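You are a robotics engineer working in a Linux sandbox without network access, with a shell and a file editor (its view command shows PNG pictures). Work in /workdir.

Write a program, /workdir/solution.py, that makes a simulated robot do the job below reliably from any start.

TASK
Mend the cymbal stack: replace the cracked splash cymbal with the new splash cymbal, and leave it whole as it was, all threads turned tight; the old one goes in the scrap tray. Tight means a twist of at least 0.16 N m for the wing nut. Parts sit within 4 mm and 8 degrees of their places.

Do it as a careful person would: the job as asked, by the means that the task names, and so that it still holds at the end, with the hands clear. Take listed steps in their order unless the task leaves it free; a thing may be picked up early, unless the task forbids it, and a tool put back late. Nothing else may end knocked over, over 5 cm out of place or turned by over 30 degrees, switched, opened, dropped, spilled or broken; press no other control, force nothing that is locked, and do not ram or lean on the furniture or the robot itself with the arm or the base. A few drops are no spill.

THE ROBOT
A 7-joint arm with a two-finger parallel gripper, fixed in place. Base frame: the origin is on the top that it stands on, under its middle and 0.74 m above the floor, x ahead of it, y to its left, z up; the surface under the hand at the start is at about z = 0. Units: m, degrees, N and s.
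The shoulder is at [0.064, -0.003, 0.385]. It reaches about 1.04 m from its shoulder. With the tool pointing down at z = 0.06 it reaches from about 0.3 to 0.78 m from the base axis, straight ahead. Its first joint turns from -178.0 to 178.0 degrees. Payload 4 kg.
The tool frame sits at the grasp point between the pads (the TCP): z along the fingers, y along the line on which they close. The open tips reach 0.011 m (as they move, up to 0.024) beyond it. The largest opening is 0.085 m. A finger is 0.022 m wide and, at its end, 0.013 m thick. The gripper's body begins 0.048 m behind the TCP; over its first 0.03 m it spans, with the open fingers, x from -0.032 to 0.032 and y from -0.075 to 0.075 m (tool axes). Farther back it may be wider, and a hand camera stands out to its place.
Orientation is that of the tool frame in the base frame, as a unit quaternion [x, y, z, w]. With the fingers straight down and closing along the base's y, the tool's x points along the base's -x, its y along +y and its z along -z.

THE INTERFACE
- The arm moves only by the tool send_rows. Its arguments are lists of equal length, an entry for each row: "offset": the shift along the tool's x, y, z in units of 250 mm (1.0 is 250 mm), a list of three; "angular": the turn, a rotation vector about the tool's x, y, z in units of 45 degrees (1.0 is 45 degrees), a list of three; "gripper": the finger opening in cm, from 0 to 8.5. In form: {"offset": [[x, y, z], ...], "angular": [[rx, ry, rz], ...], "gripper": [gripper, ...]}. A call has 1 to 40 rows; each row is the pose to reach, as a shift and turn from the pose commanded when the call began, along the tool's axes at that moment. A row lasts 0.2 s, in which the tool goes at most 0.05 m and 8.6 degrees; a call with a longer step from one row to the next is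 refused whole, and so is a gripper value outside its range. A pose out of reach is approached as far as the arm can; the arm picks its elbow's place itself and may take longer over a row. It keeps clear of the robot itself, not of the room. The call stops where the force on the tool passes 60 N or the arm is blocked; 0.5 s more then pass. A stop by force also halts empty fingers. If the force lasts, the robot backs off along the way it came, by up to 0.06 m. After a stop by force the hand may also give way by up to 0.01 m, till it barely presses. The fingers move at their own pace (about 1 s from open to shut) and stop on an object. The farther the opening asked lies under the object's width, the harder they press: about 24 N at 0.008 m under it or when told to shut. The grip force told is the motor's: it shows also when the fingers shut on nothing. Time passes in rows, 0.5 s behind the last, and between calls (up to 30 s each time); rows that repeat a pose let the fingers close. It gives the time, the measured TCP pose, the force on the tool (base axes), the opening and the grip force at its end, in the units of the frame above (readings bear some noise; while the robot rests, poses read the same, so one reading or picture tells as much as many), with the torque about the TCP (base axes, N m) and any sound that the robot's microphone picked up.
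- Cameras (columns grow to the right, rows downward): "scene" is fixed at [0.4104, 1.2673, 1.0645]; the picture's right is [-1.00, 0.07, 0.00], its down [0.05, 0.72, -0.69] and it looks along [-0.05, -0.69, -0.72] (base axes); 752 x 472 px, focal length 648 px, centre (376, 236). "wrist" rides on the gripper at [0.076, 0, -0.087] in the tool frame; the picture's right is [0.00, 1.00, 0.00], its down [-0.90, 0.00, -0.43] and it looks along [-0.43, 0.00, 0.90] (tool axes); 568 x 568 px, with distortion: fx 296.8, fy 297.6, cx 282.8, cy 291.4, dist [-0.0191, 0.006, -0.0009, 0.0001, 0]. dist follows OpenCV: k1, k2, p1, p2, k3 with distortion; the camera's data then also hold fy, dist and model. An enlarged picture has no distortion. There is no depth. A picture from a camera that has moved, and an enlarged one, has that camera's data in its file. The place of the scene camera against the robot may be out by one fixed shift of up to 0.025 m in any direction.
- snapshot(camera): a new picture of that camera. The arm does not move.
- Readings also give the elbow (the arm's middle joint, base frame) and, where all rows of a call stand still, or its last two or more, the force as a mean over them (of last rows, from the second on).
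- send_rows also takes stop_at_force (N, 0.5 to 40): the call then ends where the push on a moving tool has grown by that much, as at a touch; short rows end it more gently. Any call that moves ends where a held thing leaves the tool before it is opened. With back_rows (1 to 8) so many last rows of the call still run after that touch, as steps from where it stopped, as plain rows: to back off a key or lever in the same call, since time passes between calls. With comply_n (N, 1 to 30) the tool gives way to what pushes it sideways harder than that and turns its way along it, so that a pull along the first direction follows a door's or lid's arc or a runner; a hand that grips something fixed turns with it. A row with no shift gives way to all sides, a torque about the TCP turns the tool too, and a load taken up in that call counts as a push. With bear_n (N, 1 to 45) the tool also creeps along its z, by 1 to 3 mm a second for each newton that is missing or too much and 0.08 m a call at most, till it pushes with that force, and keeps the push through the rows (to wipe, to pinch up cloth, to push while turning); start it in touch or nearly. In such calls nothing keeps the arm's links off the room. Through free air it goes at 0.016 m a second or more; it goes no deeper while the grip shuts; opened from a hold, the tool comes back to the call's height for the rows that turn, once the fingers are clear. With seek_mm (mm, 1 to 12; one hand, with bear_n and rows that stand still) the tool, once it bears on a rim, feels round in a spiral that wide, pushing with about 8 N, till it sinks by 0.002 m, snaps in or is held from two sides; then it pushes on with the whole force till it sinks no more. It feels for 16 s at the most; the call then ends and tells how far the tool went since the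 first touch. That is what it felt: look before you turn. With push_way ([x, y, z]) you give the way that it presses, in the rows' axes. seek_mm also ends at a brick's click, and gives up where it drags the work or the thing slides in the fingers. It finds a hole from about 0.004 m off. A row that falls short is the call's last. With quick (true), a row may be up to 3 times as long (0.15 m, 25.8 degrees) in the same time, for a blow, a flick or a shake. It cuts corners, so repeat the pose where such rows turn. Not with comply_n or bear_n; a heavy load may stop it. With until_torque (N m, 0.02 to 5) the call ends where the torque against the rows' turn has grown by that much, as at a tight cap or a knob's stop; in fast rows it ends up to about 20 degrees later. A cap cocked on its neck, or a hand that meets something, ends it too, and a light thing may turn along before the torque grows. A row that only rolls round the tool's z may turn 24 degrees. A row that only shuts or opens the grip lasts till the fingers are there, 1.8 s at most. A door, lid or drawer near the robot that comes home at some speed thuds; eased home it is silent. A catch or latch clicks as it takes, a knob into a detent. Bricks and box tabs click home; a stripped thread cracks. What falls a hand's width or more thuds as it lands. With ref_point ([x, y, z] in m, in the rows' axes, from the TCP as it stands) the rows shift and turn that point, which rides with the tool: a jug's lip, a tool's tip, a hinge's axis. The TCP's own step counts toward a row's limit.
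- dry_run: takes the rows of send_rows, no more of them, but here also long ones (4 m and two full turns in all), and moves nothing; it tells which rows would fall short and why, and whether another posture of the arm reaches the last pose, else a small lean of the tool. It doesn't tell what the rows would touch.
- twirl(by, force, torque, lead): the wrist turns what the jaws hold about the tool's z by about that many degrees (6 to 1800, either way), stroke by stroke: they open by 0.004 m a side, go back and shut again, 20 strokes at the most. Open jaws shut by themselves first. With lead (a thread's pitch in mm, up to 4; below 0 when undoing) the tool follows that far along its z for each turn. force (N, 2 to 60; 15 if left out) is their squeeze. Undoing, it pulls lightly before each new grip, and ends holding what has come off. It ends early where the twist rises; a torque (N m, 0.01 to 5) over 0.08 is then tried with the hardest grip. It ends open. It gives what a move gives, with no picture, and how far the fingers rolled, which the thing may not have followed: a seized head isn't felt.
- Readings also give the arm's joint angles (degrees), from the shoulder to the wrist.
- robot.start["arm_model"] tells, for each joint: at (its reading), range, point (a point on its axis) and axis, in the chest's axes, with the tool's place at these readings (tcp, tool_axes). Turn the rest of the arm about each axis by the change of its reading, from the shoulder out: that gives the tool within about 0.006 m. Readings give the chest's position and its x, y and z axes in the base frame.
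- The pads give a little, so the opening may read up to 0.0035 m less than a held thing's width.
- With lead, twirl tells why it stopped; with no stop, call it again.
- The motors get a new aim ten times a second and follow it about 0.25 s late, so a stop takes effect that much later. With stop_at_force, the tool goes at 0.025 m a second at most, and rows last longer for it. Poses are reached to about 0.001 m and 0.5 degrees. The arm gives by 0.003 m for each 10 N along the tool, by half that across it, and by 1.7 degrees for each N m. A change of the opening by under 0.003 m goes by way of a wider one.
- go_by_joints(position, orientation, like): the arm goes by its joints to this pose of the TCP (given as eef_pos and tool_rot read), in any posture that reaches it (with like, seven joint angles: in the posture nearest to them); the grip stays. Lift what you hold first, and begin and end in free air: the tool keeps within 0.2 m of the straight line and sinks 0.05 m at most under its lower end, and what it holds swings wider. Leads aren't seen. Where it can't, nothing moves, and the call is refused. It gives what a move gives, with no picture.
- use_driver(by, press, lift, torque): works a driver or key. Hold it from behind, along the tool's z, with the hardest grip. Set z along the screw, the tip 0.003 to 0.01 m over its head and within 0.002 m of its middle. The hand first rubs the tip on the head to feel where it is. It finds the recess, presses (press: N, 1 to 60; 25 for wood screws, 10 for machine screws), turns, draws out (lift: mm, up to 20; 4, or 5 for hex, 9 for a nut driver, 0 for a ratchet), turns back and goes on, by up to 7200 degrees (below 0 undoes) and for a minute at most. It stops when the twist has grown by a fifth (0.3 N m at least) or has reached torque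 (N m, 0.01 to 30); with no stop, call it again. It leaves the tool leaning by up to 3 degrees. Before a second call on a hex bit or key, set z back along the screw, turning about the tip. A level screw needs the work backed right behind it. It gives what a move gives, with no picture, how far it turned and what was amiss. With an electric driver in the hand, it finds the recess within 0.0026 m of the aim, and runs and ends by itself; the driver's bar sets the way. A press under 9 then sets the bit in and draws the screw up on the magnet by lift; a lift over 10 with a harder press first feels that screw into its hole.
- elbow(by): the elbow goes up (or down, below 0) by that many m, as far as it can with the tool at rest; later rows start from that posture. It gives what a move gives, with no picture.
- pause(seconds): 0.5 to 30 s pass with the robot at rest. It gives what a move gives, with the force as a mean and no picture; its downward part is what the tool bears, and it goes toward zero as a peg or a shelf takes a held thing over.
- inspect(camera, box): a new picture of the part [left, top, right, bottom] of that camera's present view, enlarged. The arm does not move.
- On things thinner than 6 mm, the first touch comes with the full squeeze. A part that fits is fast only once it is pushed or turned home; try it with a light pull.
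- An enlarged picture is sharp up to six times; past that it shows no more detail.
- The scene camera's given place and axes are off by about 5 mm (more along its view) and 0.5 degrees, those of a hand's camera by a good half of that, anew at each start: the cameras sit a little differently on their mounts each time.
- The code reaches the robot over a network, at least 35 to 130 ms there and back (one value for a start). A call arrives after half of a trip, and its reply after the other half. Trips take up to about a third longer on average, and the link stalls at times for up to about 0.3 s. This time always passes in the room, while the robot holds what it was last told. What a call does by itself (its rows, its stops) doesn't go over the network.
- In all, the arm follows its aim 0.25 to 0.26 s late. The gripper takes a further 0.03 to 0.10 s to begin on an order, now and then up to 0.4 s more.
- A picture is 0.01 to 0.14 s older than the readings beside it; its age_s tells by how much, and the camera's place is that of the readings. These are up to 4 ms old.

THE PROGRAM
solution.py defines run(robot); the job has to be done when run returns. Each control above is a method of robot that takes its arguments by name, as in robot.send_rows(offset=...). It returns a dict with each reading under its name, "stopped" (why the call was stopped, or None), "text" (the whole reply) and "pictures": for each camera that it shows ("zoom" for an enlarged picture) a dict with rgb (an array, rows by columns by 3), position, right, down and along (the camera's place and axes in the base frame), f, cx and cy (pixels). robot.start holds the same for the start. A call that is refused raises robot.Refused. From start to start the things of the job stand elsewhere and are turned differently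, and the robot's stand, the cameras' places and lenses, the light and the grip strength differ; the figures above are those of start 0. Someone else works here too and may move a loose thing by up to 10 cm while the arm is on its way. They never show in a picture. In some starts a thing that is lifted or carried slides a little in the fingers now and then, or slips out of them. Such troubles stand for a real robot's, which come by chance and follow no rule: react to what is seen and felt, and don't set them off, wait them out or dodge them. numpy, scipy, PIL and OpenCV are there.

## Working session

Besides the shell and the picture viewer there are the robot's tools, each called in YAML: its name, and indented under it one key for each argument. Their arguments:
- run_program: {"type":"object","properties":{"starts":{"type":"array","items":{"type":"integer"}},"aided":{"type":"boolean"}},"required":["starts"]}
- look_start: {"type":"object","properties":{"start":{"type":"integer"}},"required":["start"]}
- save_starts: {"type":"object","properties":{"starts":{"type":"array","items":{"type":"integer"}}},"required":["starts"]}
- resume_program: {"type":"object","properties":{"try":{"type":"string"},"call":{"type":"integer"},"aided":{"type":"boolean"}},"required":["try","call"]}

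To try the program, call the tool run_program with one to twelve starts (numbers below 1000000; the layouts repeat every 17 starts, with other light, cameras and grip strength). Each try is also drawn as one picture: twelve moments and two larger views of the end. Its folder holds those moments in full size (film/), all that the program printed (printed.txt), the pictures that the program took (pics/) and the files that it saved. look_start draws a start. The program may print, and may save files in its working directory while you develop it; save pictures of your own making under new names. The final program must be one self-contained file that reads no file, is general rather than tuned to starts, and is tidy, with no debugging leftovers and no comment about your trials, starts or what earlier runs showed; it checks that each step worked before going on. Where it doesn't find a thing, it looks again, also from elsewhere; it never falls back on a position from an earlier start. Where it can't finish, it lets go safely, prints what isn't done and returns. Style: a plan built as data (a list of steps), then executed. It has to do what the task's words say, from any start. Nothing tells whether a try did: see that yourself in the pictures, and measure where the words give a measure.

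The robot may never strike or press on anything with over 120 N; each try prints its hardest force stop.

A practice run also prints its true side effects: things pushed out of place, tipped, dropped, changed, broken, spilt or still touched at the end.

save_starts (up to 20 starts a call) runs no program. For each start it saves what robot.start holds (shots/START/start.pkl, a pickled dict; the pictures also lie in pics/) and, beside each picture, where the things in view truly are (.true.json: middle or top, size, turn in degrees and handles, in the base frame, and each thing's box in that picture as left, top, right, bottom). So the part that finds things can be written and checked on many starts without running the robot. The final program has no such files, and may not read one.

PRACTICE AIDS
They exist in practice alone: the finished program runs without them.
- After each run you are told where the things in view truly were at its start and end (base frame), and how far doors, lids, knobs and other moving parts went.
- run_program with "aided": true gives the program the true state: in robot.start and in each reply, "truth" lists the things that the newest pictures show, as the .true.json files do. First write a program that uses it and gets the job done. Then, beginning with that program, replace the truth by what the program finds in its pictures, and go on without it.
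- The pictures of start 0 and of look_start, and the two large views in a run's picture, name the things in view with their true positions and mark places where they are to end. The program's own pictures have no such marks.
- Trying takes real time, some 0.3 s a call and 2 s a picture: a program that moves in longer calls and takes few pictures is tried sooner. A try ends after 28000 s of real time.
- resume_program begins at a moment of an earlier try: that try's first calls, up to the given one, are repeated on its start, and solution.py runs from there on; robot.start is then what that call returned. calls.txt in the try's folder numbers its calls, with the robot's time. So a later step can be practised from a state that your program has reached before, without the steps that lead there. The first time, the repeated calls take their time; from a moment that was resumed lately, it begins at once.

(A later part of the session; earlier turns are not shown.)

```bash
cd /workdir; cat src/a_head.py src/b_motion.py
```

```text
"""Mend the cymbal stack: swap the cracked splash for the new one and screw the stack up again.

The nut and the felt are handled from above.  The cymbals are wider than the jaws, so they are
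pinched by the rim with the hand on its side; the top felt rides along in the cup of the chime.
Units: m, degrees, N, N m.  Heights of parts are given above the table.
"""
import copy
import dataclasses
import itertools
import math
from dataclasses import dataclass

import cv2
import numpy as np
from scipy import ndimage, signal
from scipy.spatial.transform import Rotation

UP = np.array([0.0, 0.0, 1.0])

# The parts.
SPLASH_RADIUS, SPLASH_HEIGHT = 0.076, 0.017
CHIME_RADIUS, CHIME_HEIGHT, CHIME_FOOT = 0.054, 0.020, 0.0205
FELT_RADIUS, FELT_HEIGHT, FELT_BORE = 0.019, 0.012, 0.00525
HUB_RADIUS, HUB_HEIGHT, NUT_BORE = 0.011, 0.016, 0.0045
WING_RADIUS, WING_THICKNESS, NUT_HEIGHT = 0.025, 0.0044, 0.023
WING = np.array([(0.011, 0.0035), (0.022, 0.0105), (0.0245, 0.018), (0.021, 0.0225), (0.016, 0.0205), (0.011, 0.0155)])
SHEET = 0.0015
TRAY_HALF, TRAY_FLOOR, TRAY_RIM = 0.098, 0.004, 0.026
CHART_HEIGHT = 0.28

# The heights at which their bores begin, and the rod.
HOLDER_SEAT, SPLASH_SEAT, FELT_SEAT, CHIME_SEAT, NUT_SEAT = 0.0805, 0.1075, 0.109, 0.121, 0.136
HOLDER_TOP, THREAD_TOP, ROD_TOP = 0.091, 0.144, 0.150
STAND_TIERS = [(0.06, 0.0, 0.016), (0.021, 0.0, SPLASH_SEAT), (0.005, 0.0, ROD_TOP)]
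HOLDER_TIERS = [(0.05, 0.0, 0.016), (0.019, 0.0, HOLDER_SEAT), (0.005, 0.0, HOLDER_TOP)]
THREAD_PITCH = 0.00125
TIGHT = 0.16

# The robot: its hand in tool axes, and its own stand in the base frame.
TIP_REACH, FINGER_HALF = 0.0235, 0.011
HAND_SPHERES = np.array([
    [0, 0, -0.115, 0.044], [0, 0, -0.075, 0.038], [0, 0.05, -0.055, 0.022], [0, -0.05, -0.055, 0.022],
    [0, 0.038, -0.012, 0.016], [0, -0.038, -0.012, 0.016], [0, 0, 0.008, 0.018],
    [0.08, 0, -0.098, 0.03], [-0.06, 0, -0.11, 0.03], [0.05, 0.02, -0.165, 0.032], [0.05, -0.02, -0.165, 0.032]])
PLATFORM = np.array([[-0.09, -0.11, 0.068], [0.12, 0.218, 0.102]])
POSTS = [(np.array([-0.058, 0.169]), 0.035, 0.07, 2.0), (np.array([-0.058, 0.169]), 0.085, 0.6, 2.0),
         (np.array([0.064, 0.0]), 0.05, 0.07, 0.15), (np.zeros(2), 0.11, -1.0, 0.07)]


class Trouble(Exception):
    """A step did not work out."""


class Slipped(Trouble):
    """The part is no longer in the fingers."""


# ----------------------------------------------------------------------------------------------
# Geometry

def ahead(heading):
    return np.array([math.cos(math.radians(heading)), math.sin(math.radians(heading)), 0.0])


def heading_of(vector):
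    return math.degrees(math.atan2(vector[1], vector[0]))


def at(place, z):
    return np.array([place[0], place[1], z])


def apart(a, b):
    return math.hypot(a[0] - b[0], a[1] - b[1])


def turn(vector):
    return Rotation.from_rotvec(vector, degrees=True).as_matrix()


def facing(heading, pitch=90.0, side=1):
    """Tool axes with the fingers pitched down along a heading, closing in that upright plane."""
    cos, sin = math.cos(math.radians(pitch)), math.sin(math.radians(pitch))
    z = ahead(heading) * cos - UP * sin
    y = side * (ahead(heading) * sin + UP * cos)
    return np.column_stack([np.cross(y, z), y, z])


def outside(*gaps):
    """Signed distance to a prism, from the signed distances along its separate directions."""
    gaps = np.stack(np.broadcast_arrays(*gaps))
    return np.linalg.norm(np.maximum(gaps, 0), axis=0) + np.minimum(gaps.max(0), 0)


# ----------------------------------------------------------------------------------------------
# Kinematics and planning

class Chain:
    """The arm's kinematics, for many postures at once."""

    def __init__(self, start):
        model, chest = start["arm_model"], np.array(start["chest position"])
        self.zero = np.array(model["at"])
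        self.limits = np.array(model["range"])
        self.points = np.array(model["point"]) + chest
        self.hinges = np.array(model["axis"]) / np.linalg.norm(model["axis"], axis=1)[:, None]
        self.tcp = np.array(model["tcp"]) + chest
        self.axes = np.array(model["tool_axes"]).T
        joints, _, tcp, axes = (value[0] for value in self.frames(np.zeros((1, 7))))
        self.shoulder, self.upright = at(joints[0], joints[1, 2]), axes
        self.upper, self.fore, self.hand = np.diff([joints[1, 2], joints[3, 2], joints[5, 2], tcp[2]])

    def frames(self, q):
        """Joint points, joint axes, TCP and tool axes of each posture."""
        rot, shift = np.tile(np.eye(3), (len(q), 1, 1)), np.zeros((len(q), 3))
        joints, hinges = [], []
        for i in range(7):
            joints.append(rot @ self.points[i] + shift)
            hinges.append(rot @ self.hinges[i])
            rot = rot @ turn((q[:, i] - self.zero[i])[:, None] * self.hinges[i])
            shift = joints[-1] - rot @ self.points[i]
        return np.stack(joints, 1), np.stack(hinges, 1), rot @ self.tcp + shift, rot @ self.axes

    def follow(self, q, places, axes, rounds=4):
        """The nearest postures that reach the poses, and by how much they miss."""
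        for _ in range(rounds):
            joints, hinges, tcp, tool = self.frames(q)
            twist = Rotation.from_matrix(axes @ tool.transpose(0, 2, 1)).as_rotvec()
            miss = np.hstack([places - tcp, 0.3 * twist])
            jac = np.concatenate([np.cross(hinges, tcp[:, None] - joints), 0.3 * hinges], axis=2)
            pull = np.linalg.solve(jac.transpose(0, 2, 1) @ jac + 1e-4 * np.eye(6), miss[..., None])
            q = q + np.clip(np.degrees(jac @ pull)[..., 0], -25, 25)
        return q, np.linalg.norm(miss, axis=1)

    def postures(self, places, axes, swivels):
        """Elbow-up postures for the poses, with the elbow swung aside by the given angles."""
        line = places - self.hand * axes[:, :, 2] - self.shoulder
        span = np.linalg.norm(line, axis=1)
        line /= span[:, None]
        span = np.clip(span, 0.15, self.upper + self.fore - 0.005)
        lift = np.arccos((self.upper ** 2 + span ** 2 - self.fore ** 2) / (2 * self.upper * span))
        bend = 180 - np.degrees(np.arccos((self.upper ** 2 + self.fore ** 2 - span ** 2) / (2 * self.upper * self.fore)))
        hinge = np.cross(UP, line)
        hinge = Rotation.from_rotvec(line * np.radians(swivels)[:, None]).apply(hinge / np.linalg.norm(hinge, axis=1)[:, None])
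        upper = Rotation.from_rotvec(-hinge * lift[:, None]).apply(line)
        arm = np.stack([np.cross(hinge, upper), hinge, upper], axis=2)
        wrist = (arm @ turn(bend[:, None] * np.array([0, 1.0, 0]))).transpose(0, 2, 1) @ axes @ self.upright.T
        q = np.column_stack([self.euler(arm) * [1, 1, -1], bend, self.euler(wrist) * [-1, 1, -1]])
        return self.follow(q, places, axes)

    @staticmethod
    def euler(m):
        return np.degrees(np.column_stack([np.arctan2(m[:, 1, 2], m[:, 0, 2]), np.arccos(np.clip(m[:, 2, 2], -1, 1)),
                                           np.arctan2(m[:, 2, 1], -m[:, 2, 0])]))

    def slack(self, q):
        """Degrees left to the nearest joint limit."""
        return np.minimum(q - self.limits[:, 0], self.limits[:, 1] - q).min(axis=1)

    def spheres(self, q, load):
        """Centres and radii of spheres round the links, then round the hand and its load."""
        joints, _, tcp, tool = self.frames(q)
        links = [(1, 3, 0.056, (0.25, 0.45, 0.65, 0.82, 1)), (3, 5, 0.05, (0.2, 0.4, 0.6, 0.8, 1)), (5, 6, 0.045, (0.3, 0.6, 0.9))]
        centres = [joints[:, a] + k * (joints[:, b] - joints[:, a]) for a, b, _, ks in links for k in ks]
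        radii = [radius for _, _, radius, ks in links for _ in ks]
        hand = np.vstack([HAND_SPHERES, load])
        centres = np.concatenate([np.stack(centres, 1), tcp[:, None] + hand[:, :3] @ tool.transpose(0, 2, 1)], axis=1)
        return centres, np.r_[radii, hand[:, 3]], len(radii)


class Room:
    """What the arm must keep clear of, and where the table is free."""

    CELL = 0.005

    def __init__(self):
        self.things = {}
        self.tray = self.wall = None
        self.cells = self.table_top = self.table_margin = self.tall_distance = self.unseen = None

    def chart(self, cells, table, floor, tall):
        """Takes in a map of bare table, open floor and tall things; away from the floor, a wall is taken to run along the table."""
        spots = cells[table]
        normal = min((ahead(heading)[:2] for heading in range(180)), key=lambda way: np.ptp(spots @ way))
        beyond = np.sign((cells - spots.mean(0)) @ normal)
        normal *= 1 if beyond[tall].sum() >= beyond[floor].sum() else -1
        self.cells, self.wall = cells, (normal, (spots @ normal).max())
        outline = cv2.convexHull(np.argwhere(table)[:, ::-1].astype(np.int32))
        self.table_top = cv2.fillConvexPoly(np.zeros(table.shape, np.float32), outline, 1.0)
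        self.table_margin = ndimage.distance_transform_edt(table) * self.CELL
        self.tall_distance = ndimage.distance_transform_edt(~tall) * self.CELL if tall.any() else np.ones(tall.shape)
        self.unseen = ndimage.uniform_filter((~table & ~floor).astype(float), 15)

    def note(self, name, place, tiers):
        """Takes in a round thing as tiers of (radius, foot, top)."""
        self.things[name] = [(np.array(place[:2]), *tier) for tier in tiers]

    def tiers(self, ignore):
        return [tier for name, tiers in self.things.items() if name not in ignore for tier in tiers]

    def lookup(self, grid, points):
        cells = (points[..., :2] - self.cells[0, 0]) / self.CELL
        return ndimage.map_coordinates(grid, [cells[..., 1], cells[..., 0]], order=1, mode="nearest")

    def off_tray(self, points):
        centre, heading = self.tray
        local = np.abs((points[..., :2] - centre) @ turn(UP * heading)[:2, :2]) - TRAY_HALF
        return outside(local[..., 0], local[..., 1])

    def vacant(self, cells, ignore):
        """Where there is table or tray, and nothing that is known stands on it."""
        points = np.insert(cells, 2, 0.01, axis=-1)
        return (self.lookup(self.table_top, points) > 0.5) & (self.distance(points, ("tray", *ignore)) > 0.002)

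    def screen(self, view, ignore):
        """The view without what the known things cover."""
        for centre, radius, foot, top in self.tiers(ignore):
            view.hide_drum(centre, radius + 0.002, foot, top)
        return view

    def distance(self, points, ignore=()):
        """Distance from each point to the nearest obstacle other than the table."""
        z = points[..., 2]
        gaps = [outside(*np.moveaxis(np.abs(points - PLATFORM.mean(0)) - np.ptp(PLATFORM, axis=0) / 2, -1, 0))]
        for centre, radius, foot, top in POSTS + self.tiers(ignore):
            gaps.append(outside(np.linalg.norm(points[..., :2] - centre, axis=-1) - radius, np.maximum(foot - z, z - top)))
        if self.tray is not None and "tray" not in ignore:
            gaps.append(outside(self.off_tray(points), z - TRAY_RIM))
        if self.tall_distance is not None:
            gaps.append(outside(self.lookup(self.tall_distance, points), z - CHART_HEIGHT))
        if self.wall is not None:
            gaps.append(self.wall[1] - points[..., :2] @ self.wall[0])
        return np.min(gaps, axis=0)


@dataclass
class Station:
    """One way to do a bit of work: the poses that the hand passes, the first one in free air."""
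    poses: list
    way: object = None
    cost: float = 0.0
    posture: np.ndarray = None


class Planner:
    """Chooses among stations and finds joint paths between them."""

    SWIVELS = (0, -12, 12, -25, 25, -40, 40)
    SQUEEZE = 40

    def __init__(self, chain, room):
        self.chain, self.room = chain, room
        self.load = np.zeros((0, 4))
        self.bumps = []

    def clearance(self, q, ignore=None):
        """Least gap of each posture; at work (ignore given) the hand may be at the table and the ignored things."""
        centres, radii, links = self.chain.spheres(q, self.load)
        gaps = np.minimum(self.room.distance(centres), centres[..., 2]) - radii
        if ignore is not None:
            gaps[:, links:] = self.room.distance(centres[:, links:], ignore) - radii[links:]
        return gaps.min(axis=1)

    def rank(self, stations, now, ignore=()):
        """The stations that the arm can work at, each with its best posture, the best first; a tight squeeze comes last."""
        if not stations:
            return []
        count = len(self.SWIVELS)
        places = np.repeat([[pose[0] for pose in station.poses] for station in stations], count, axis=0)
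        axes = np.repeat([[pose[1] for pose in station.poses] for station in stations], count, axis=0)
        swivels = np.tile(self.SWIVELS, len(stations))
        first, miss = self.chain.postures(places[:, 0], axes[:, 0], swivels)
        q, gap, slack, wrist = first, self.clearance(first), self.chain.slack(first), np.abs(first[:, 5])
        for i in range(1, places.shape[1]):
            swing = Rotation.from_matrix(axes[:, i] @ axes[:, i - 1].transpose(0, 2, 1)).as_rotvec(degrees=True)
            for k in (0.5, 1.0):
                place = places[:, i - 1] + k * (places[:, i] - places[:, i - 1])
                q, off = self.chain.follow(q, place, turn(k * swing) @ axes[:, i - 1])
                miss, gap = np.maximum(miss, off), np.minimum(gap, self.clearance(q, ignore))
                slack, wrist = np.minimum(slack, self.chain.slack(q)), np.minimum(wrist, np.abs(q[:, 5]))
        cost = (np.repeat([station.cost for station in stations], count) + (np.maximum(0.045 - gap, 0) / 0.02) ** 2
                + (np.maximum(15 - slack, 0) / 8) ** 2 + (np.maximum(25 - wrist, 0) / 12) ** 2
                + (swivels / 35) ** 2 + np.abs(first - now).max(axis=1) / 300)
        wrists = places - self.chain.hand * axes[..., 2]
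        for bump in self.bumps:
            cost += 30 * np.exp(-(np.linalg.norm(wrists - bump, axis=2).min(axis=1) / 0.15) ** 2)
        if self.room.unseen is not None:
            cost += 2 * (self.room.lookup(self.room.unseen, wrists) * (wrists[..., 2] < 0.3)).max(axis=1)
        cost += self.SQUEEZE * np.where(gap < -0.004, gap / -0.004, 0)
        cost[(miss > 0.002) | (gap < -0.015) | (slack < 0)] = np.inf
        ranked = []
        for i, station in enumerate(stations):
            best = i * count + np.argmin(cost[i * count:(i + 1) * count])
            if np.isfinite(cost[best]):
                ranked.append(Station(station.poses, station.way, cost[best], first[best]))
        return sorted(ranked, key=lambda station: station.cost)

    def sweep(self, station):
        """Spheres (x, y, z, radius) round all that the arm passes at a station."""
        q, spheres = station.posture[None], []
        for place, axes in station.poses:
            q = self.chain.follow(q, place[None], axes[None], rounds=8)[0]
            centres, radii, _ = self.chain.spheres(q, self.load)
            spheres.append(np.c_[centres[0], radii])
        return np.vstack(spheres)

    def path(self, start, goal, level=None):
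        """Postures that lead from one to the other in the clear; a tool direction given as level stays near upright."""
        ends = np.array([start, goal])
        need = min(0.02, self.clearance(ends).min() - 0.004)
        _, _, places, axes = self.chain.frames(ends)

        def fit(route):
            q = np.vstack([np.linspace(a, b, int(np.abs(a - b).max() / 2) + 2) for a, b in zip(route, route[1:])])
            tipped = level is not None and (self.chain.frames(q)[3] @ level)[:, 2].min() < math.cos(math.radians(28))
            return not tipped and self.chain.slack(np.array(route[1:])).min() >= 0 and self.clearance(q).min() >= need

        routes = [[start, goal]]
        for height in (0.22, 0.26, 0.32, 0.38, 0.44):
            raised = np.column_stack([places[:, :2], np.maximum(places[:, 2], height)])
            a, b = self.chain.follow(ends, raised, axes, rounds=8)[0]
            routes += [[start, a, goal], [start, b, goal], [start, a, b, goal]]
        scatter = np.random.default_rng(0).normal(size=(150, 7)) * np.linspace(5, 30, 150)[:, None]
        routes += [[start, via, goal] for via in ends.mean(0) + scatter]
        return next((route[1:] for route in routes if fit(route)), None)

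    def risk(self, route):
        """The cost of carrying a load along a route: it grows with how far and how high that goes."""
        places = self.chain.frames(np.vstack([np.linspace(a, b, 10) for a, b in zip(route, route[1:])]))[2]
        way, height = np.linalg.norm(np.diff(places, axis=0), axis=1).sum(), places[:, 2].max() - places[[0, -1], 2].max()
        return (2 * way + 20 * height) * (len(self.load) > 0)


# ----------------------------------------------------------------------------------------------
# Moving

class Arm:
    """Moves in the base frame; place and axes are what was commanded, tcp and tool what is measured."""

    def __init__(self, robot, planner):
        self.robot, self.planner = robot, planner
        self.read(robot.start)
        self.place, self.axes = self.tcp, self.tool
        self.opening = 0.0 if self.squeeze > 5 else min(self.gap, 0.085)

    def read(self, reply):
        self.tcp, self.tool = np.array(reply["eef_pos"]), Rotation.from_quat(reply["tool_rot"]).as_matrix()
        self.force, self.torque = np.array(reply.get("mean force", reply["ft_force"])), np.array(reply["torque"])
        self.gap, self.squeeze = reply["finger_gap"], reply["gripper_force"]
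        self.joints = np.array(reply["joint angles"])
        return reply

    def finish(self, reply, place, axes):
        """Takes in the reply to a move; True where the move ran to its end."""
        self.read(reply)
        why = reply["stopped"] or ""
        short = "out of reach" in reply["text"]
        if "asked" in why and np.allclose(axes, self.axes):
            way = place - self.place
            self.place = self.place + way * np.clip((self.tcp - self.place) @ way / max(way @ way, 1e-9), 0, 1)
        else:
            self.place, self.axes = (self.tcp, self.tool) if why or short else (place, axes)
        if "left the tool" in why:
            raise Slipped("the part left the fingers")
        if why and "asked" not in why:
            self.planner.bumps.append(self.tcp - self.planner.chain.hand * self.tool[:, 2])
            raise Trouble(why)
        if short and np.linalg.norm(place - self.tcp) > 0.004 and not why:
            raise Trouble("a pose was out of reach")
        return not why

    def send(self, rows, **options):
        """Runs rows of (place, axes, opening)."""
        for i in range(0, len(rows), 40):
            batch = rows[i:i + 40]
            reply = self.robot.send_rows(
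                offset=[(self.axes.T @ (place - self.place) / 0.25).tolist() for place, _, _ in batch],
                angular=[(Rotation.from_matrix(self.axes.T @ axes).as_rotvec(degrees=True) / 45).tolist() for _, axes, _ in batch],
                gripper=[100 * float(opening) for _, _, opening in batch], **options)
            self.opening = batch[-1][2]
            if not self.finish(reply, *batch[-1][:2]):
                return False
        return True

    def line(self, place, axes=None, opening=None, step=0.03, angle=8.0):
        """Rows from the commanded pose straight to another."""
        axes = self.axes if axes is None else axes
        opening = self.opening if opening is None else opening
        swing = Rotation.from_matrix(self.axes.T @ axes).as_rotvec(degrees=True)
        count = max(1, math.ceil(max(np.linalg.norm(place - self.place) / step, np.linalg.norm(swing) / angle)))
        return [(self.place + k * (place - self.place), self.axes @ turn(k * swing), opening)
                for k in np.arange(1, count + 1) / count]

    def move(self, place, axes=None, opening=None, step=0.03, angle=8.0, rest=0, **options):
        rows = self.line(place, axes, opening, step, angle)
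        return self.send(rows + rows[-1:] * rest, **options)

    def shift(self, by, **options):
        return self.move(self.place + by, **options)

    def grip(self, opening):
        self.move(self.place, opening=opening, rest=1)

    def settle(self, target, point=np.zeros(3), within=0.0005, tries=5):
        """Works the play out of the joints until a point that rides with the tool is at the target."""
        for _ in range(tries):
            miss = target - self.tcp - self.tool @ point
            if np.linalg.norm(miss * [1, 1, 0.5]) < within:
                break
            self.shift(miss * (1.0 if np.linalg.norm(miss) > 0.003 else 0.65))

    def seek(self, force, width):
        """Bears on a rim and feels round for the hole in it."""
        self.read(self.robot.send_rows(offset=[[0, 0, 0]] * 3, angular=[[0, 0, 0]] * 3, gripper=[100 * self.opening] * 3,
                                       bear_n=force, seek_mm=1000 * width))
        self.place, self.axes = self.tcp, self.tool

    def go(self, stations, ignore=(), level=None):
        """Goes to the first pose of the best station that it finds a way to, and returns that station."""
        choices = []
        for station in self.planner.rank(stations, self.joints, ignore)[:8]:
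            if choices and station.cost >= min(choices)[0]:
                break
            route = self.planner.path(self.joints, station.posture, level)
            if route is not None:
                choices.append((station.cost + self.planner.risk([self.joints] + route), len(choices), station, route))
        if not choices:
            raise Trouble("no clear way for the arm")
        *_, station, route = min(choices)
        self.travel(route, station.poses[0])
        return station

    def travel(self, route, pose):
        legs, last = [], self.joints
        for posture in route:
            count = math.ceil((np.abs(posture - last) / [45, 45, 60, 45, 90, 60, 360]).max() + 1e-6)
            legs += list(np.linspace(last, posture, count + 1)[1:])
            last = posture
        _, _, places, axes = self.planner.chain.frames(np.array(legs))
        places[-1], axes[-1] = pose
        for posture, place, tool in zip(legs, places, axes):
            try:
                reply = self.robot.go_by_joints(position=place.tolist(), like=posture.tolist(),
                                                orientation=Rotation.from_matrix(tool).as_quat().tolist())
                self.finish(reply, place, tool)
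            except self.robot.Refused:
                self.move(place, tool)
```

```bash
cd /workdir; cat src/c_view.py src/d_find.py
```

```text
# ----------------------------------------------------------------------------------------------
# Pictures

def camera_pose(picture):
    axes = np.column_stack([picture[key] for key in ("right", "down", "along")])
    return np.array(picture["position"], float), Rotation.from_matrix(axes).as_matrix()


class View:
    """A picture with its camera, which rides on a mount (place, axes) on the pose (tcp, tool)."""

    def __init__(self, picture, mount, tcp=np.zeros(3), tool=np.eye(3)):
        self.rgb = np.asarray(picture["rgb"], np.float32)
        self.focal = np.array([picture["f"], picture.get("fy", picture["f"])], float)
        self.centre = np.array([picture["cx"], picture["cy"]], float)
        self.warp = np.array(picture.get("dist", np.zeros(5)), float)
        self.clear = np.pad(np.ones(np.subtract(self.rgb.shape[:2], 4), np.uint8), 2)
        self.tcp, self.tool = tcp, tool
        self.remount(mount)

    def remount(self, mount):
        self.place, self.axes = self.tcp + self.tool @ mount[0], self.tool @ mount[1]

    def project(self, points):
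        local = (points - self.place) @ self.axes
        x, y = (np.clip(local[..., i] / np.maximum(local[..., 2], 1e-3), -2, 2) for i in (0, 1))
        k1, k2, p1, p2, k3 = self.warp
        r2 = x * x + y * y
        radial = 1 + r2 * (k1 + r2 * (k2 + r2 * k3))
        bent = [x * radial + 2 * p1 * x * y + p2 * (r2 + 2 * x * x), y * radial + p1 * (r2 + 2 * y * y) + 2 * p2 * x * y]
        return np.stack(bent, axis=-1) * self.focal + self.centre

    def scale(self, points):
        """Pixels per metre at the points."""
        return self.focal[0] / np.maximum((points - self.place) @ self.axes[:, 2], 0.01)

    def hide(self, points):
        """Leaves out what a convex body covers."""
        cv2.fillConvexPoly(self.clear, cv2.convexHull(np.round(self.project(points)).astype(np.int32)), 0)

    def hide_drum(self, centre, radius, foot, top):
        self.hide(np.vstack([circle(at(centre, z), radius, count=24) for z in (foot, top)]))

    def reds(self):
        """The same view with nothing in it but how red things are, so that glints make no edges."""
        view = copy.copy(self)
        view.rgb = np.dstack([np.maximum(self.rgb[..., 0] - self.rgb[..., 1:].max(axis=2), 0)] * 3)
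        return view

    def hull(self, points, count):
        """The outline of the convex body round the points, as seen from here."""
        order = cv2.convexHull(self.project(points).astype(np.float32), returnPoints=False)[:, 0]
        corners = points[np.r_[order, order[0]]]
        along = np.r_[0, np.cumsum(np.linalg.norm(np.diff(corners, axis=0), axis=1))]
        return np.column_stack([np.interp(np.linspace(0, along[-1], count, endpoint=False), along, line) for line in corners.T])

    def hide_hand(self, gap, margin=0.0015):
        """Leaves out the palm, and the pad, heel and link of each finger."""
        half, tip = gap / 2, TIP_REACH - 0.013 * (gap / 0.085) ** 3
        bodies = [[(0.036, 0.0, 0.1, -0.064), (0.036, 0.0, 0.1, -0.08)],
                  [(0.011, half, half + 0.008, tip), (0.011, half, half + 0.014, tip - 0.04)],
                  [(0.0135, half, half + 0.04, tip - 0.034), (0.0135, half + 0.03 + 0.3 * half, 0.1, -0.07)],
                  [(0.0195, half, half + 0.02, tip - 0.04), (0.0195, 0.004 + 0.25 * half, 0.035 + half, -0.075)]]
        for side, body in itertools.product((1, -1), bodies):
            corners = [(sign * (x + margin), side * y, z + margin) for x, inner, outer, z in body
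                       for sign in (1, -1) for y in (inner - margin, outer + margin)]
            self.hide(self.tcp + np.array(corners) @ self.tool.T)

    def sample(self, pixels, image=None):
        """Colours at a table of pixels, and whether each is in plain view."""
        u, v = pixels[..., 0].astype(np.float32), pixels[..., 1].astype(np.float32)
        colours = cv2.remap(self.rgb if image is None else image, u, v, cv2.INTER_LINEAR, borderMode=cv2.BORDER_REPLICATE)
        return colours, cv2.remap(self.clear, u, v, cv2.INTER_NEAREST) > 0

    def overhead(self, cells, z):
        """The picture as seen from straight above, true to scale at that height."""
        return self.sample(self.project(np.dstack([cells, np.full(cells.shape[:2], z)])))

    def edges(self, outline, reach):
        """The strongest edge across each point of a closed outline, within reach: pixel, normal and strength."""
        pixels, scale = self.project(outline), self.scale(outline)
        along = np.roll(pixels, -1, axis=0) - np.roll(pixels, 1, axis=0)
        along /= np.linalg.norm(along, axis=1)[:, None] + 1e-9
        normals = along[:, ::-1] * [1, -1]
        normals *= np.sign(((pixels - pixels.mean(0)) * normals).sum())
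        span = max(reach * np.median(scale), 2.0)
        steps = np.arange(-span - 2, span + 2.1, 0.5)
        probes = pixels[:, None] + steps[:, None] * normals[:, None]
        strips = [self.sample(probes + k * along[:, None]) for k in (-1.5, 0, 1.5)]
        colours = ndimage.gaussian_filter1d(np.mean([strip[0] for strip in strips], axis=0), 1.6, axis=1, order=1)
        slope = 2 * np.linalg.norm(colours, axis=2) * strips[1][1]
        peaks = (slope[:, 1:-1] >= slope[:, :-2]) & (slope[:, 1:-1] > slope[:, 2:]) & (np.abs(steps[1:-1]) <= span)
        rating = np.sqrt(slope[:, 1:-1]) * peaks * (1 - 0.4 * (steps[1:-1] / (span + 2)) ** 2)
        rows, best = np.arange(len(pixels)), rating.argmax(axis=1) + 1
        before, peak, after = (slope[rows, best + k] for k in (-1, 0, 1))
        offset = steps[best] + 0.25 * (after - before) / np.maximum(2 * peak - before - after, 1e-6) * (rating.max(axis=1) > 0)
        strength = peak * (rating.max(axis=1) > 0) * (before * after > 0)
        return pixels + offset[:, None] * normals, normals, strength, strips[1][1][:, len(steps) // 2]


def grid(centre, half, cell):
    steps = np.arange(-half, half + cell / 2, cell)
    return np.dstack(np.meshgrid(centre[0] + steps, centre[1] + steps))


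def circle(centre, radius, axes=np.eye(3), count=120):
    angles = np.linspace(0, 2 * np.pi, count, endpoint=False)
    return centre + radius * np.column_stack([np.cos(angles), np.sin(angles)]) @ axes[:, :2].T


def tint(colours):
    """Hue in degrees (red is 0), saturation and brightness."""
    hsv = cv2.cvtColor(np.ascontiguousarray(colours, np.float32) / 255, cv2.COLOR_RGB2HSV)
    return (hsv[..., 0] + 90) % 360 - 90, hsv[..., 1], hsv[..., 2]


def painted(colours, paint):
    """Where the colours are those of a paint: a range of hue, and a least saturation."""
    hue, saturation, brightness = tint(colours)
    return (hue > paint[0]) & (hue < paint[1]) & (saturation > paint[2]) & (brightness > 0.1)


def grain(colours, clear):
    """The direction across the edge in each cell, as a doubled angle; its size is near 1 on a plain edge."""
    down, right = np.gradient(cv2.GaussianBlur(np.sqrt(colours), (0, 0), 0.8), axis=(0, 1))
    slope = right + 1j * down
    return (slope ** 2).sum(2) / ((np.abs(slope) ** 2).sum(2) + 0.25 ** 2) * clear


def offsets(reach, cell):
    return grid((0, 0), (math.ceil(reach / cell) + 1) * cell, cell) @ [1, 1j]


def band(distance, low, high, cell):
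    return np.clip(np.minimum(distance - low, high - distance) / cell + 0.5, 0, 1)


def ring_pattern(radius, cell):
    spots = offsets(radius + cell, cell)
    return band(np.abs(spots), radius - cell, radius + cell, cell) * np.exp(2j * np.angle(spots))


def wing_pattern(heading, cell):
    way = np.exp(1j * math.radians(heading))
    spots = offsets(WING_RADIUS, cell) / way
    return (-way ** 2 * band(np.abs(spots.real), HUB_RADIUS + 0.002, WING_RADIUS - 0.001, cell)
            * band(np.abs(spots.imag), WING_THICKNESS / 2 - cell, WING_THICKNESS / 2 + cell, cell))


def match(field, pattern):
    """For each cell, how well the pattern round it agrees with the field (1 is fully)."""
    kernel = np.conj(pattern[::-1, ::-1]) / np.abs(pattern).sum()
    return signal.fftconvolve(field.astype(np.complex64), kernel.astype(np.complex64), "same").real


def fit_outlines(outlines, guess, spread, reaches, noise=0.0003):
    """Fits outlines to the edges in their pictures.

    outlines(values) lists (view, points, swell); guess and spread tell what is known of the values beforehand.
    Gives the values, their uncertainty, and for each outline the share of it that lies on an edge.
    """
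    values = np.array(guess, float)
    for reach in reaches:
        found = [view.edges(points, reach) for view, points, _ in outlines(values)]

        def gaps(trial):
            return [((view.project(points) - pixels) * normals).sum(1) / view.scale(points) + swell
                    for (view, points, swell), (pixels, normals, _, _) in zip(outlines(trial), found)]

        weights = np.concatenate([np.clip((strength - 1.5) / 6, 0, 1) for _, _, strength, _ in found])
        width = max(reach / 4, noise)
        for _ in range(4):
            miss = np.concatenate(gaps(values))
            jac = np.column_stack([np.concatenate(gaps(values + 0.01 * step)) - miss for step in np.diag(spread)]) / 0.01
            trust = weights / (1 + (miss / width) ** 2) ** 2 / (3 * width) ** 2
            information = jac.T @ (jac * trust[:, None]) + np.eye(len(values))
            values = values - spread * np.linalg.solve(information, jac.T @ (trust * miss) + (values - guess) / spread)
    shares = [((np.abs(gap) < 2 * noise) & (strength > 3) & seen).sum() / max(seen.sum(), 0.3 * len(seen))
              for gap, (_, _, strength, seen) in zip(gaps(values), found)]
    return values, spread * np.sqrt(np.diag(np.linalg.inv(information))), shares


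# ----------------------------------------------------------------------------------------------
# Finding things

RED, GOLD, BRONZE, BLUE = (-25, 14, 0.28), (28, 62, 0.5), (15, 45, 0.3), (205, 245, 0.35)


@dataclass
class Sighting:
    place: np.ndarray
    score: float
    heading: float = 0.0
    tilt: float = 0.0


def likeliest(sightings):
    return max(sightings, key=lambda sighting: sighting.score)


def covered(view, cells, paint, patch, cell):
    """For each cell, a weight that is 1 where enough of a ring (inner, outer, height) round it shows the paint."""
    inner, outer, z = patch
    colours, clear = view.overhead(cells, z)
    share = match(painted(colours, paint) & clear, band(np.abs(offsets(outer, cell)), inner, outer, cell))
    return np.clip(0.3 + share / 0.4, 0, 1)


class Look:
    """How a thing looks from above; scores tells for each cell how likely it stands there, and how it would be turned."""
    tilt = 0.0

    def spot(self, view, near, half, base=0.0, free=None):
        """The best place for the thing within a square, at that height, and where free(cells) allows."""
        cells = grid(near, half + self.reach + 3 * self.cell, self.cell)
        score, heading = self.scores(view, cells, base)
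        score[np.abs(cells - near[:2]).max(axis=2) > half] = 0
        if free:
            score[~free(cells)] = 0
        peak = np.unravel_index(score.argmax(), score.shape)
        return Sighting(at(cells[peak], base), float(score[peak]), float(heading[peak]), self.tilt)


@dataclass(frozen=True)
class Round(Look):
    """A round thing: its edges (radius, height), and a ring (inner, outer, height) of its paint."""
    rims: tuple
    cell: float
    paint: tuple = None
    patch: tuple = None

    @property
    def reach(self):
        return max(max(self.rims)[0], WING_RADIUS)

    def scores(self, view, cells, base):
        score = np.mean([match(grain(*view.overhead(cells, base + z)), ring_pattern(radius, self.cell))
                         for radius, z in self.rims], axis=0)
        if self.paint:
            score *= covered(view, cells, self.paint, np.add(self.patch, (0, 0, base)), self.cell)
        return score, np.zeros_like(score)

    def refine(self, view, place):
        """The place to a fraction of a millimetre."""
        def outlines(values):
            return [(view, circle(at(values, place[2] + z), radius), values[2]) for radius, z in self.rims]
        values = fit_outlines(outlines, [*place[:2], 0], np.array([0.003, 0.003, 0.0003]), (0.002, 0.0012, 0.0008))[0]
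        return at(values, place[2])


class Winged(Round):
    """A round thing with two wings."""

    def scores(self, view, cells, base):
        field = grain(*view.overhead(cells, base + NUT_HEIGHT - 0.002))
        headings = np.arange(0, 180, 6)
        wings = np.array([match(field, wing_pattern(heading, self.cell)) for heading in headings])
        return 0.6 * super().scores(view, cells, base)[0] + 0.4 * wings.max(axis=0), headings[wings.argmax(axis=0)]


@dataclass(frozen=True)
class Tumbled(Look):
    """The wing nut at rest, tipped about its wings and rolled about its bore; its middle, between the wing tips, is so high."""
    height: float
    tilt: float = 0.0
    roll: float = 0.0
    cell, reach = 0.0008, 0.03
    drum, middle, wings = (HUB_RADIUS, HUB_HEIGHT, NUT_BORE), WING[2, 1], (1, -1)

    def pattern(self, heading, sight):
        """Its edges as they are seen along a line of sight."""
        radius, height, bore = self.drum
        axes = turn(heading * UP) @ turn([self.tilt, 0, 0]) @ turn(self.roll * UP)
        far, near = sorted((0 * UP, height * UP), key=lambda end: -sight @ axes @ end)
        bodies = [(80, np.array([(side * x, y * WING_THICKNESS, z) for x, z in WING for y in (-0.5, 0.5)])) for side in self.wings]
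        bodies += [(160, np.vstack([circle(far, radius), circle(near, radius)])), (240, circle(near, radius)), (160, circle(near, bore))]
        sketch = np.zeros((*offsets(self.reach, self.cell).shape, 1), np.uint8)
        for shade, body in bodies:
            points = (body - self.middle * UP) @ axes.T
            corners = (points - points[:, 2:] * sight / sight[2])[:, :2] / self.cell + len(sketch) // 2
            cv2.fillConvexPoly(sketch, cv2.convexHull(np.round(16 * corners).astype(np.int32)), shade, cv2.LINE_AA, 4)
        return grain(np.dstack([(sketch / 160) ** 2] * 3), True)

    def scores(self, view, cells, base):
        field = grain(*view.overhead(cells, base + self.height))
        sight = at(cells.mean(axis=(0, 1)), base) - view.place
        headings = np.arange(0, 360, 6)
        scores = np.array([match(field, self.pattern(heading, sight)) for heading in headings])
        return scores.max(axis=0), headings[scores.argmax(axis=0)]


class TumbledFelt(Tumbled):
    """A felt that is tipped so far."""
    cell, reach = 0.0012, 0.026
    drum, middle, wings = (FELT_RADIUS, FELT_HEIGHT, FELT_BORE), FELT_HEIGHT / 2, ()

    def scores(self, view, cells, base):
        score, heading = super().scores(view, cells, base)
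        return score * covered(view, cells, RED, (0.0, 0.012, base + self.height), self.cell), heading


SPLASH_RIM = 2 * SHEET - SPLASH_HEIGHT
NEW_LOOK = Round(((SPLASH_RADIUS, SPLASH_RIM),), 0.002, GOLD, (0.025, 0.07, -0.01))
OLD_LOOK = Round(((SPLASH_RADIUS, SPLASH_RIM),), 0.002, BRONZE, (0.025, 0.07, -0.01))
FELT_LOOK = Round(((FELT_RADIUS, FELT_HEIGHT), (FELT_BORE, FELT_HEIGHT)), 0.001, RED, (0.007, 0.017, FELT_HEIGHT))
SEATED_FELT_LOOK = dataclasses.replace(FELT_LOOK, rims=FELT_LOOK.rims[:1])
CHIME_LOOK = Round(((CHIME_RADIUS, CHIME_HEIGHT),), 0.001)
NUT_LOOK = Winged(((HUB_RADIUS, HUB_HEIGHT), (NUT_BORE, HUB_HEIGHT)), 0.0007)
NUT_RESTS = (Tumbled(WING[2, 1]), Tumbled(0.005, 140), *(Tumbled(HUB_RADIUS, 90, roll) for roll in (-20, 0, 20)))
FELT_RESTS = (FELT_LOOK, *(TumbledFelt(0.016, tilt) for tilt in (45, 60, 72, 82, 90)))
STACK_LOOK = Round(((CHIME_RADIUS, CHIME_SEAT + CHIME_HEIGHT), (SPLASH_RADIUS, SPLASH_SEAT + SPLASH_RIM)), 0.002,
                   RED, (0.011, 0.02, NUT_SEAT))


def calibrate(views, mount, place):
    """The hand camera's mount and the axis of the stack, from pictures of the stack taken all round it."""
    def shifted(values):
        return mount[0] + values[:3], turn(values[3:6]) @ mount[1]

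    def outlines(values):
        for view in views:
            view.remount(shifted(values))
        return [(view, circle(at(values[6 + 3 * i:], z), radius), values[8 + 3 * i])
                for view in views for i, (radius, z) in enumerate(STACK_LOOK.rims)]

    seen = np.concatenate([STACK_LOOK.spot(view, place, 0.024).place[:2] for view in views])
    rough = np.linalg.lstsq(np.vstack([np.c_[np.eye(2), -view.tool[:2, :2]] for view in views]), seen, rcond=None)[0]
    guess = np.r_[rough[2:], np.zeros(4), rough[:2], 0, rough[:2], 0]
    spread = np.r_[[0.0035] * 3, [0.35] * 3, [0.005, 0.005, 0.0002] * 2]
    values, _, shares = fit_outlines(outlines, guess, spread, (0.005, 0.003, 0.002, 0.001, 0.0006), 0.00015)
    return shifted(values), at((values[6:8] + values[9:11]) / 2, 0.0), np.mean(shares)


def disc(radius):
    return cv2.getStructuringElement(cv2.MORPH_ELLIPSE, (2 * radius + 1,) * 2)


def reshaped(mask, operation, radius):
    return cv2.morphologyEx(mask.astype(np.uint8), operation, disc(radius)) > 0


def regions(mask, least):
    labels, count = ndimage.label(mask)
    return [labels == i + 1 for i in np.flatnonzero(np.bincount(labels.ravel(), minlength=count + 1)[1:] >= least)]


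def map_table(views, stack):
    """Cells round the stack, and for each: bare table, open floor, or covered by the printed chart that stands there."""
    cells = grid(stack, 0.75, Room.CELL)
    around = np.abs(np.linalg.norm(cells - stack[:2], axis=2) - 0.14) < 0.04
    table, floor, chart = np.zeros((3, *around.shape), bool)
    for view in views:
        colours, clear = view.overhead(cells, 0.0)
        tone = np.log(cv2.GaussianBlur(colours, (0, 0), 0.7) + 6)
        shades = np.dstack([tone[..., :2] - tone[..., 1:], tone[..., 1]])
        sample = shades[around & clear][::5]
        if len(sample) < 100:
            continue
        alike = np.linalg.norm(sample[:, None, :2] - sample[:, :2], axis=2) < 0.04
        shades -= np.median(sample[alike[alike.sum(1).argmax()]], axis=0)
        warmth, slope = shades[..., :2].sum(2), np.hypot(*np.gradient(shades[..., 2]))
        plain = clear & (np.linalg.norm(shades[..., :2], axis=2) < 0.1) & (slope < 0.07)
        for region in regions(reshaped(plain, cv2.MORPH_OPEN, 1), 100):
            if (region & around).sum() > 40:
                table |= region
        floor |= reshaped(clear & (warmth > 0.4), cv2.MORPH_OPEN, 2)
        pale = clear & (warmth > 0.1) & (warmth < 0.42) & (shades[..., 2] > -0.15)
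        for region in regions(reshaped(pale, cv2.MORPH_OPEN, 1), 200):
            board = ndimage.binary_fill_holes(reshaped(region, cv2.MORPH_CLOSE, 3))
            inside = reshaped(board, cv2.MORPH_ERODE, 3)
            if inside.sum() > 300 and (slope[inside] > 0.1).mean() > 0.1:
                chart |= board
    chart = ndimage.binary_propagation(chart & reshaped(table, cv2.MORPH_DILATE, 6), mask=chart)
    chart = reshaped(chart, cv2.MORPH_CLOSE, 14) & ~reshaped(table, cv2.MORPH_OPEN, 6)
    return cells, table & ~chart, floor, chart


def spot_tray(views, near, half=0.6):
    """The middle and heading of the tray, and the share of it that is seen blue."""
    cell = 0.003
    cells = grid(near, half, cell)
    blue, other = np.zeros((2, *cells.shape[:2]), bool)
    for view in views:
        colours, clear = view.overhead(cells, TRAY_RIM)
        paint = painted(colours, BLUE) & painted(view.overhead(cells, TRAY_FLOOR)[0], BLUE)
        blue |= clear & paint
        other |= clear & ~paint & ~behind_platform(view, np.dstack([cells, np.full(cells.shape[:2], TRAY_RIM)]))
    evidence = np.where(blue & ~other, 1, np.where(other & ~blue, -1, 0)).astype(np.float32)
    best = (0.0, np.array(near[:2]), 0.0)
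    for heading in range(0, 90, 3):
        spots = offsets(1.45 * TRAY_HALF, cell) * np.exp(-1j * math.radians(heading))
        score = match(evidence, 1.0 * (np.maximum(np.abs(spots.real), np.abs(spots.imag)) < TRAY_HALF))
        if score.max() > best[0]:
            best = (float(score.max()), cells[score > score.max() - 0.004].mean(0), heading)
    return Sighting(at(best[1], 0.0), best[0], best[2])


def behind_platform(view, points):
    """Where the robot's own platform is in the line of sight."""
    k = (PLATFORM[1, 2] - points[..., 2:]) / (view.place[2] - points[..., 2:])
    crossing = (points + k * (view.place - points))[..., :2]
    return ((crossing > PLATFORM[0, :2] - 0.015) & (crossing < PLATFORM[1, :2] + 0.015)).all(axis=-1)
```

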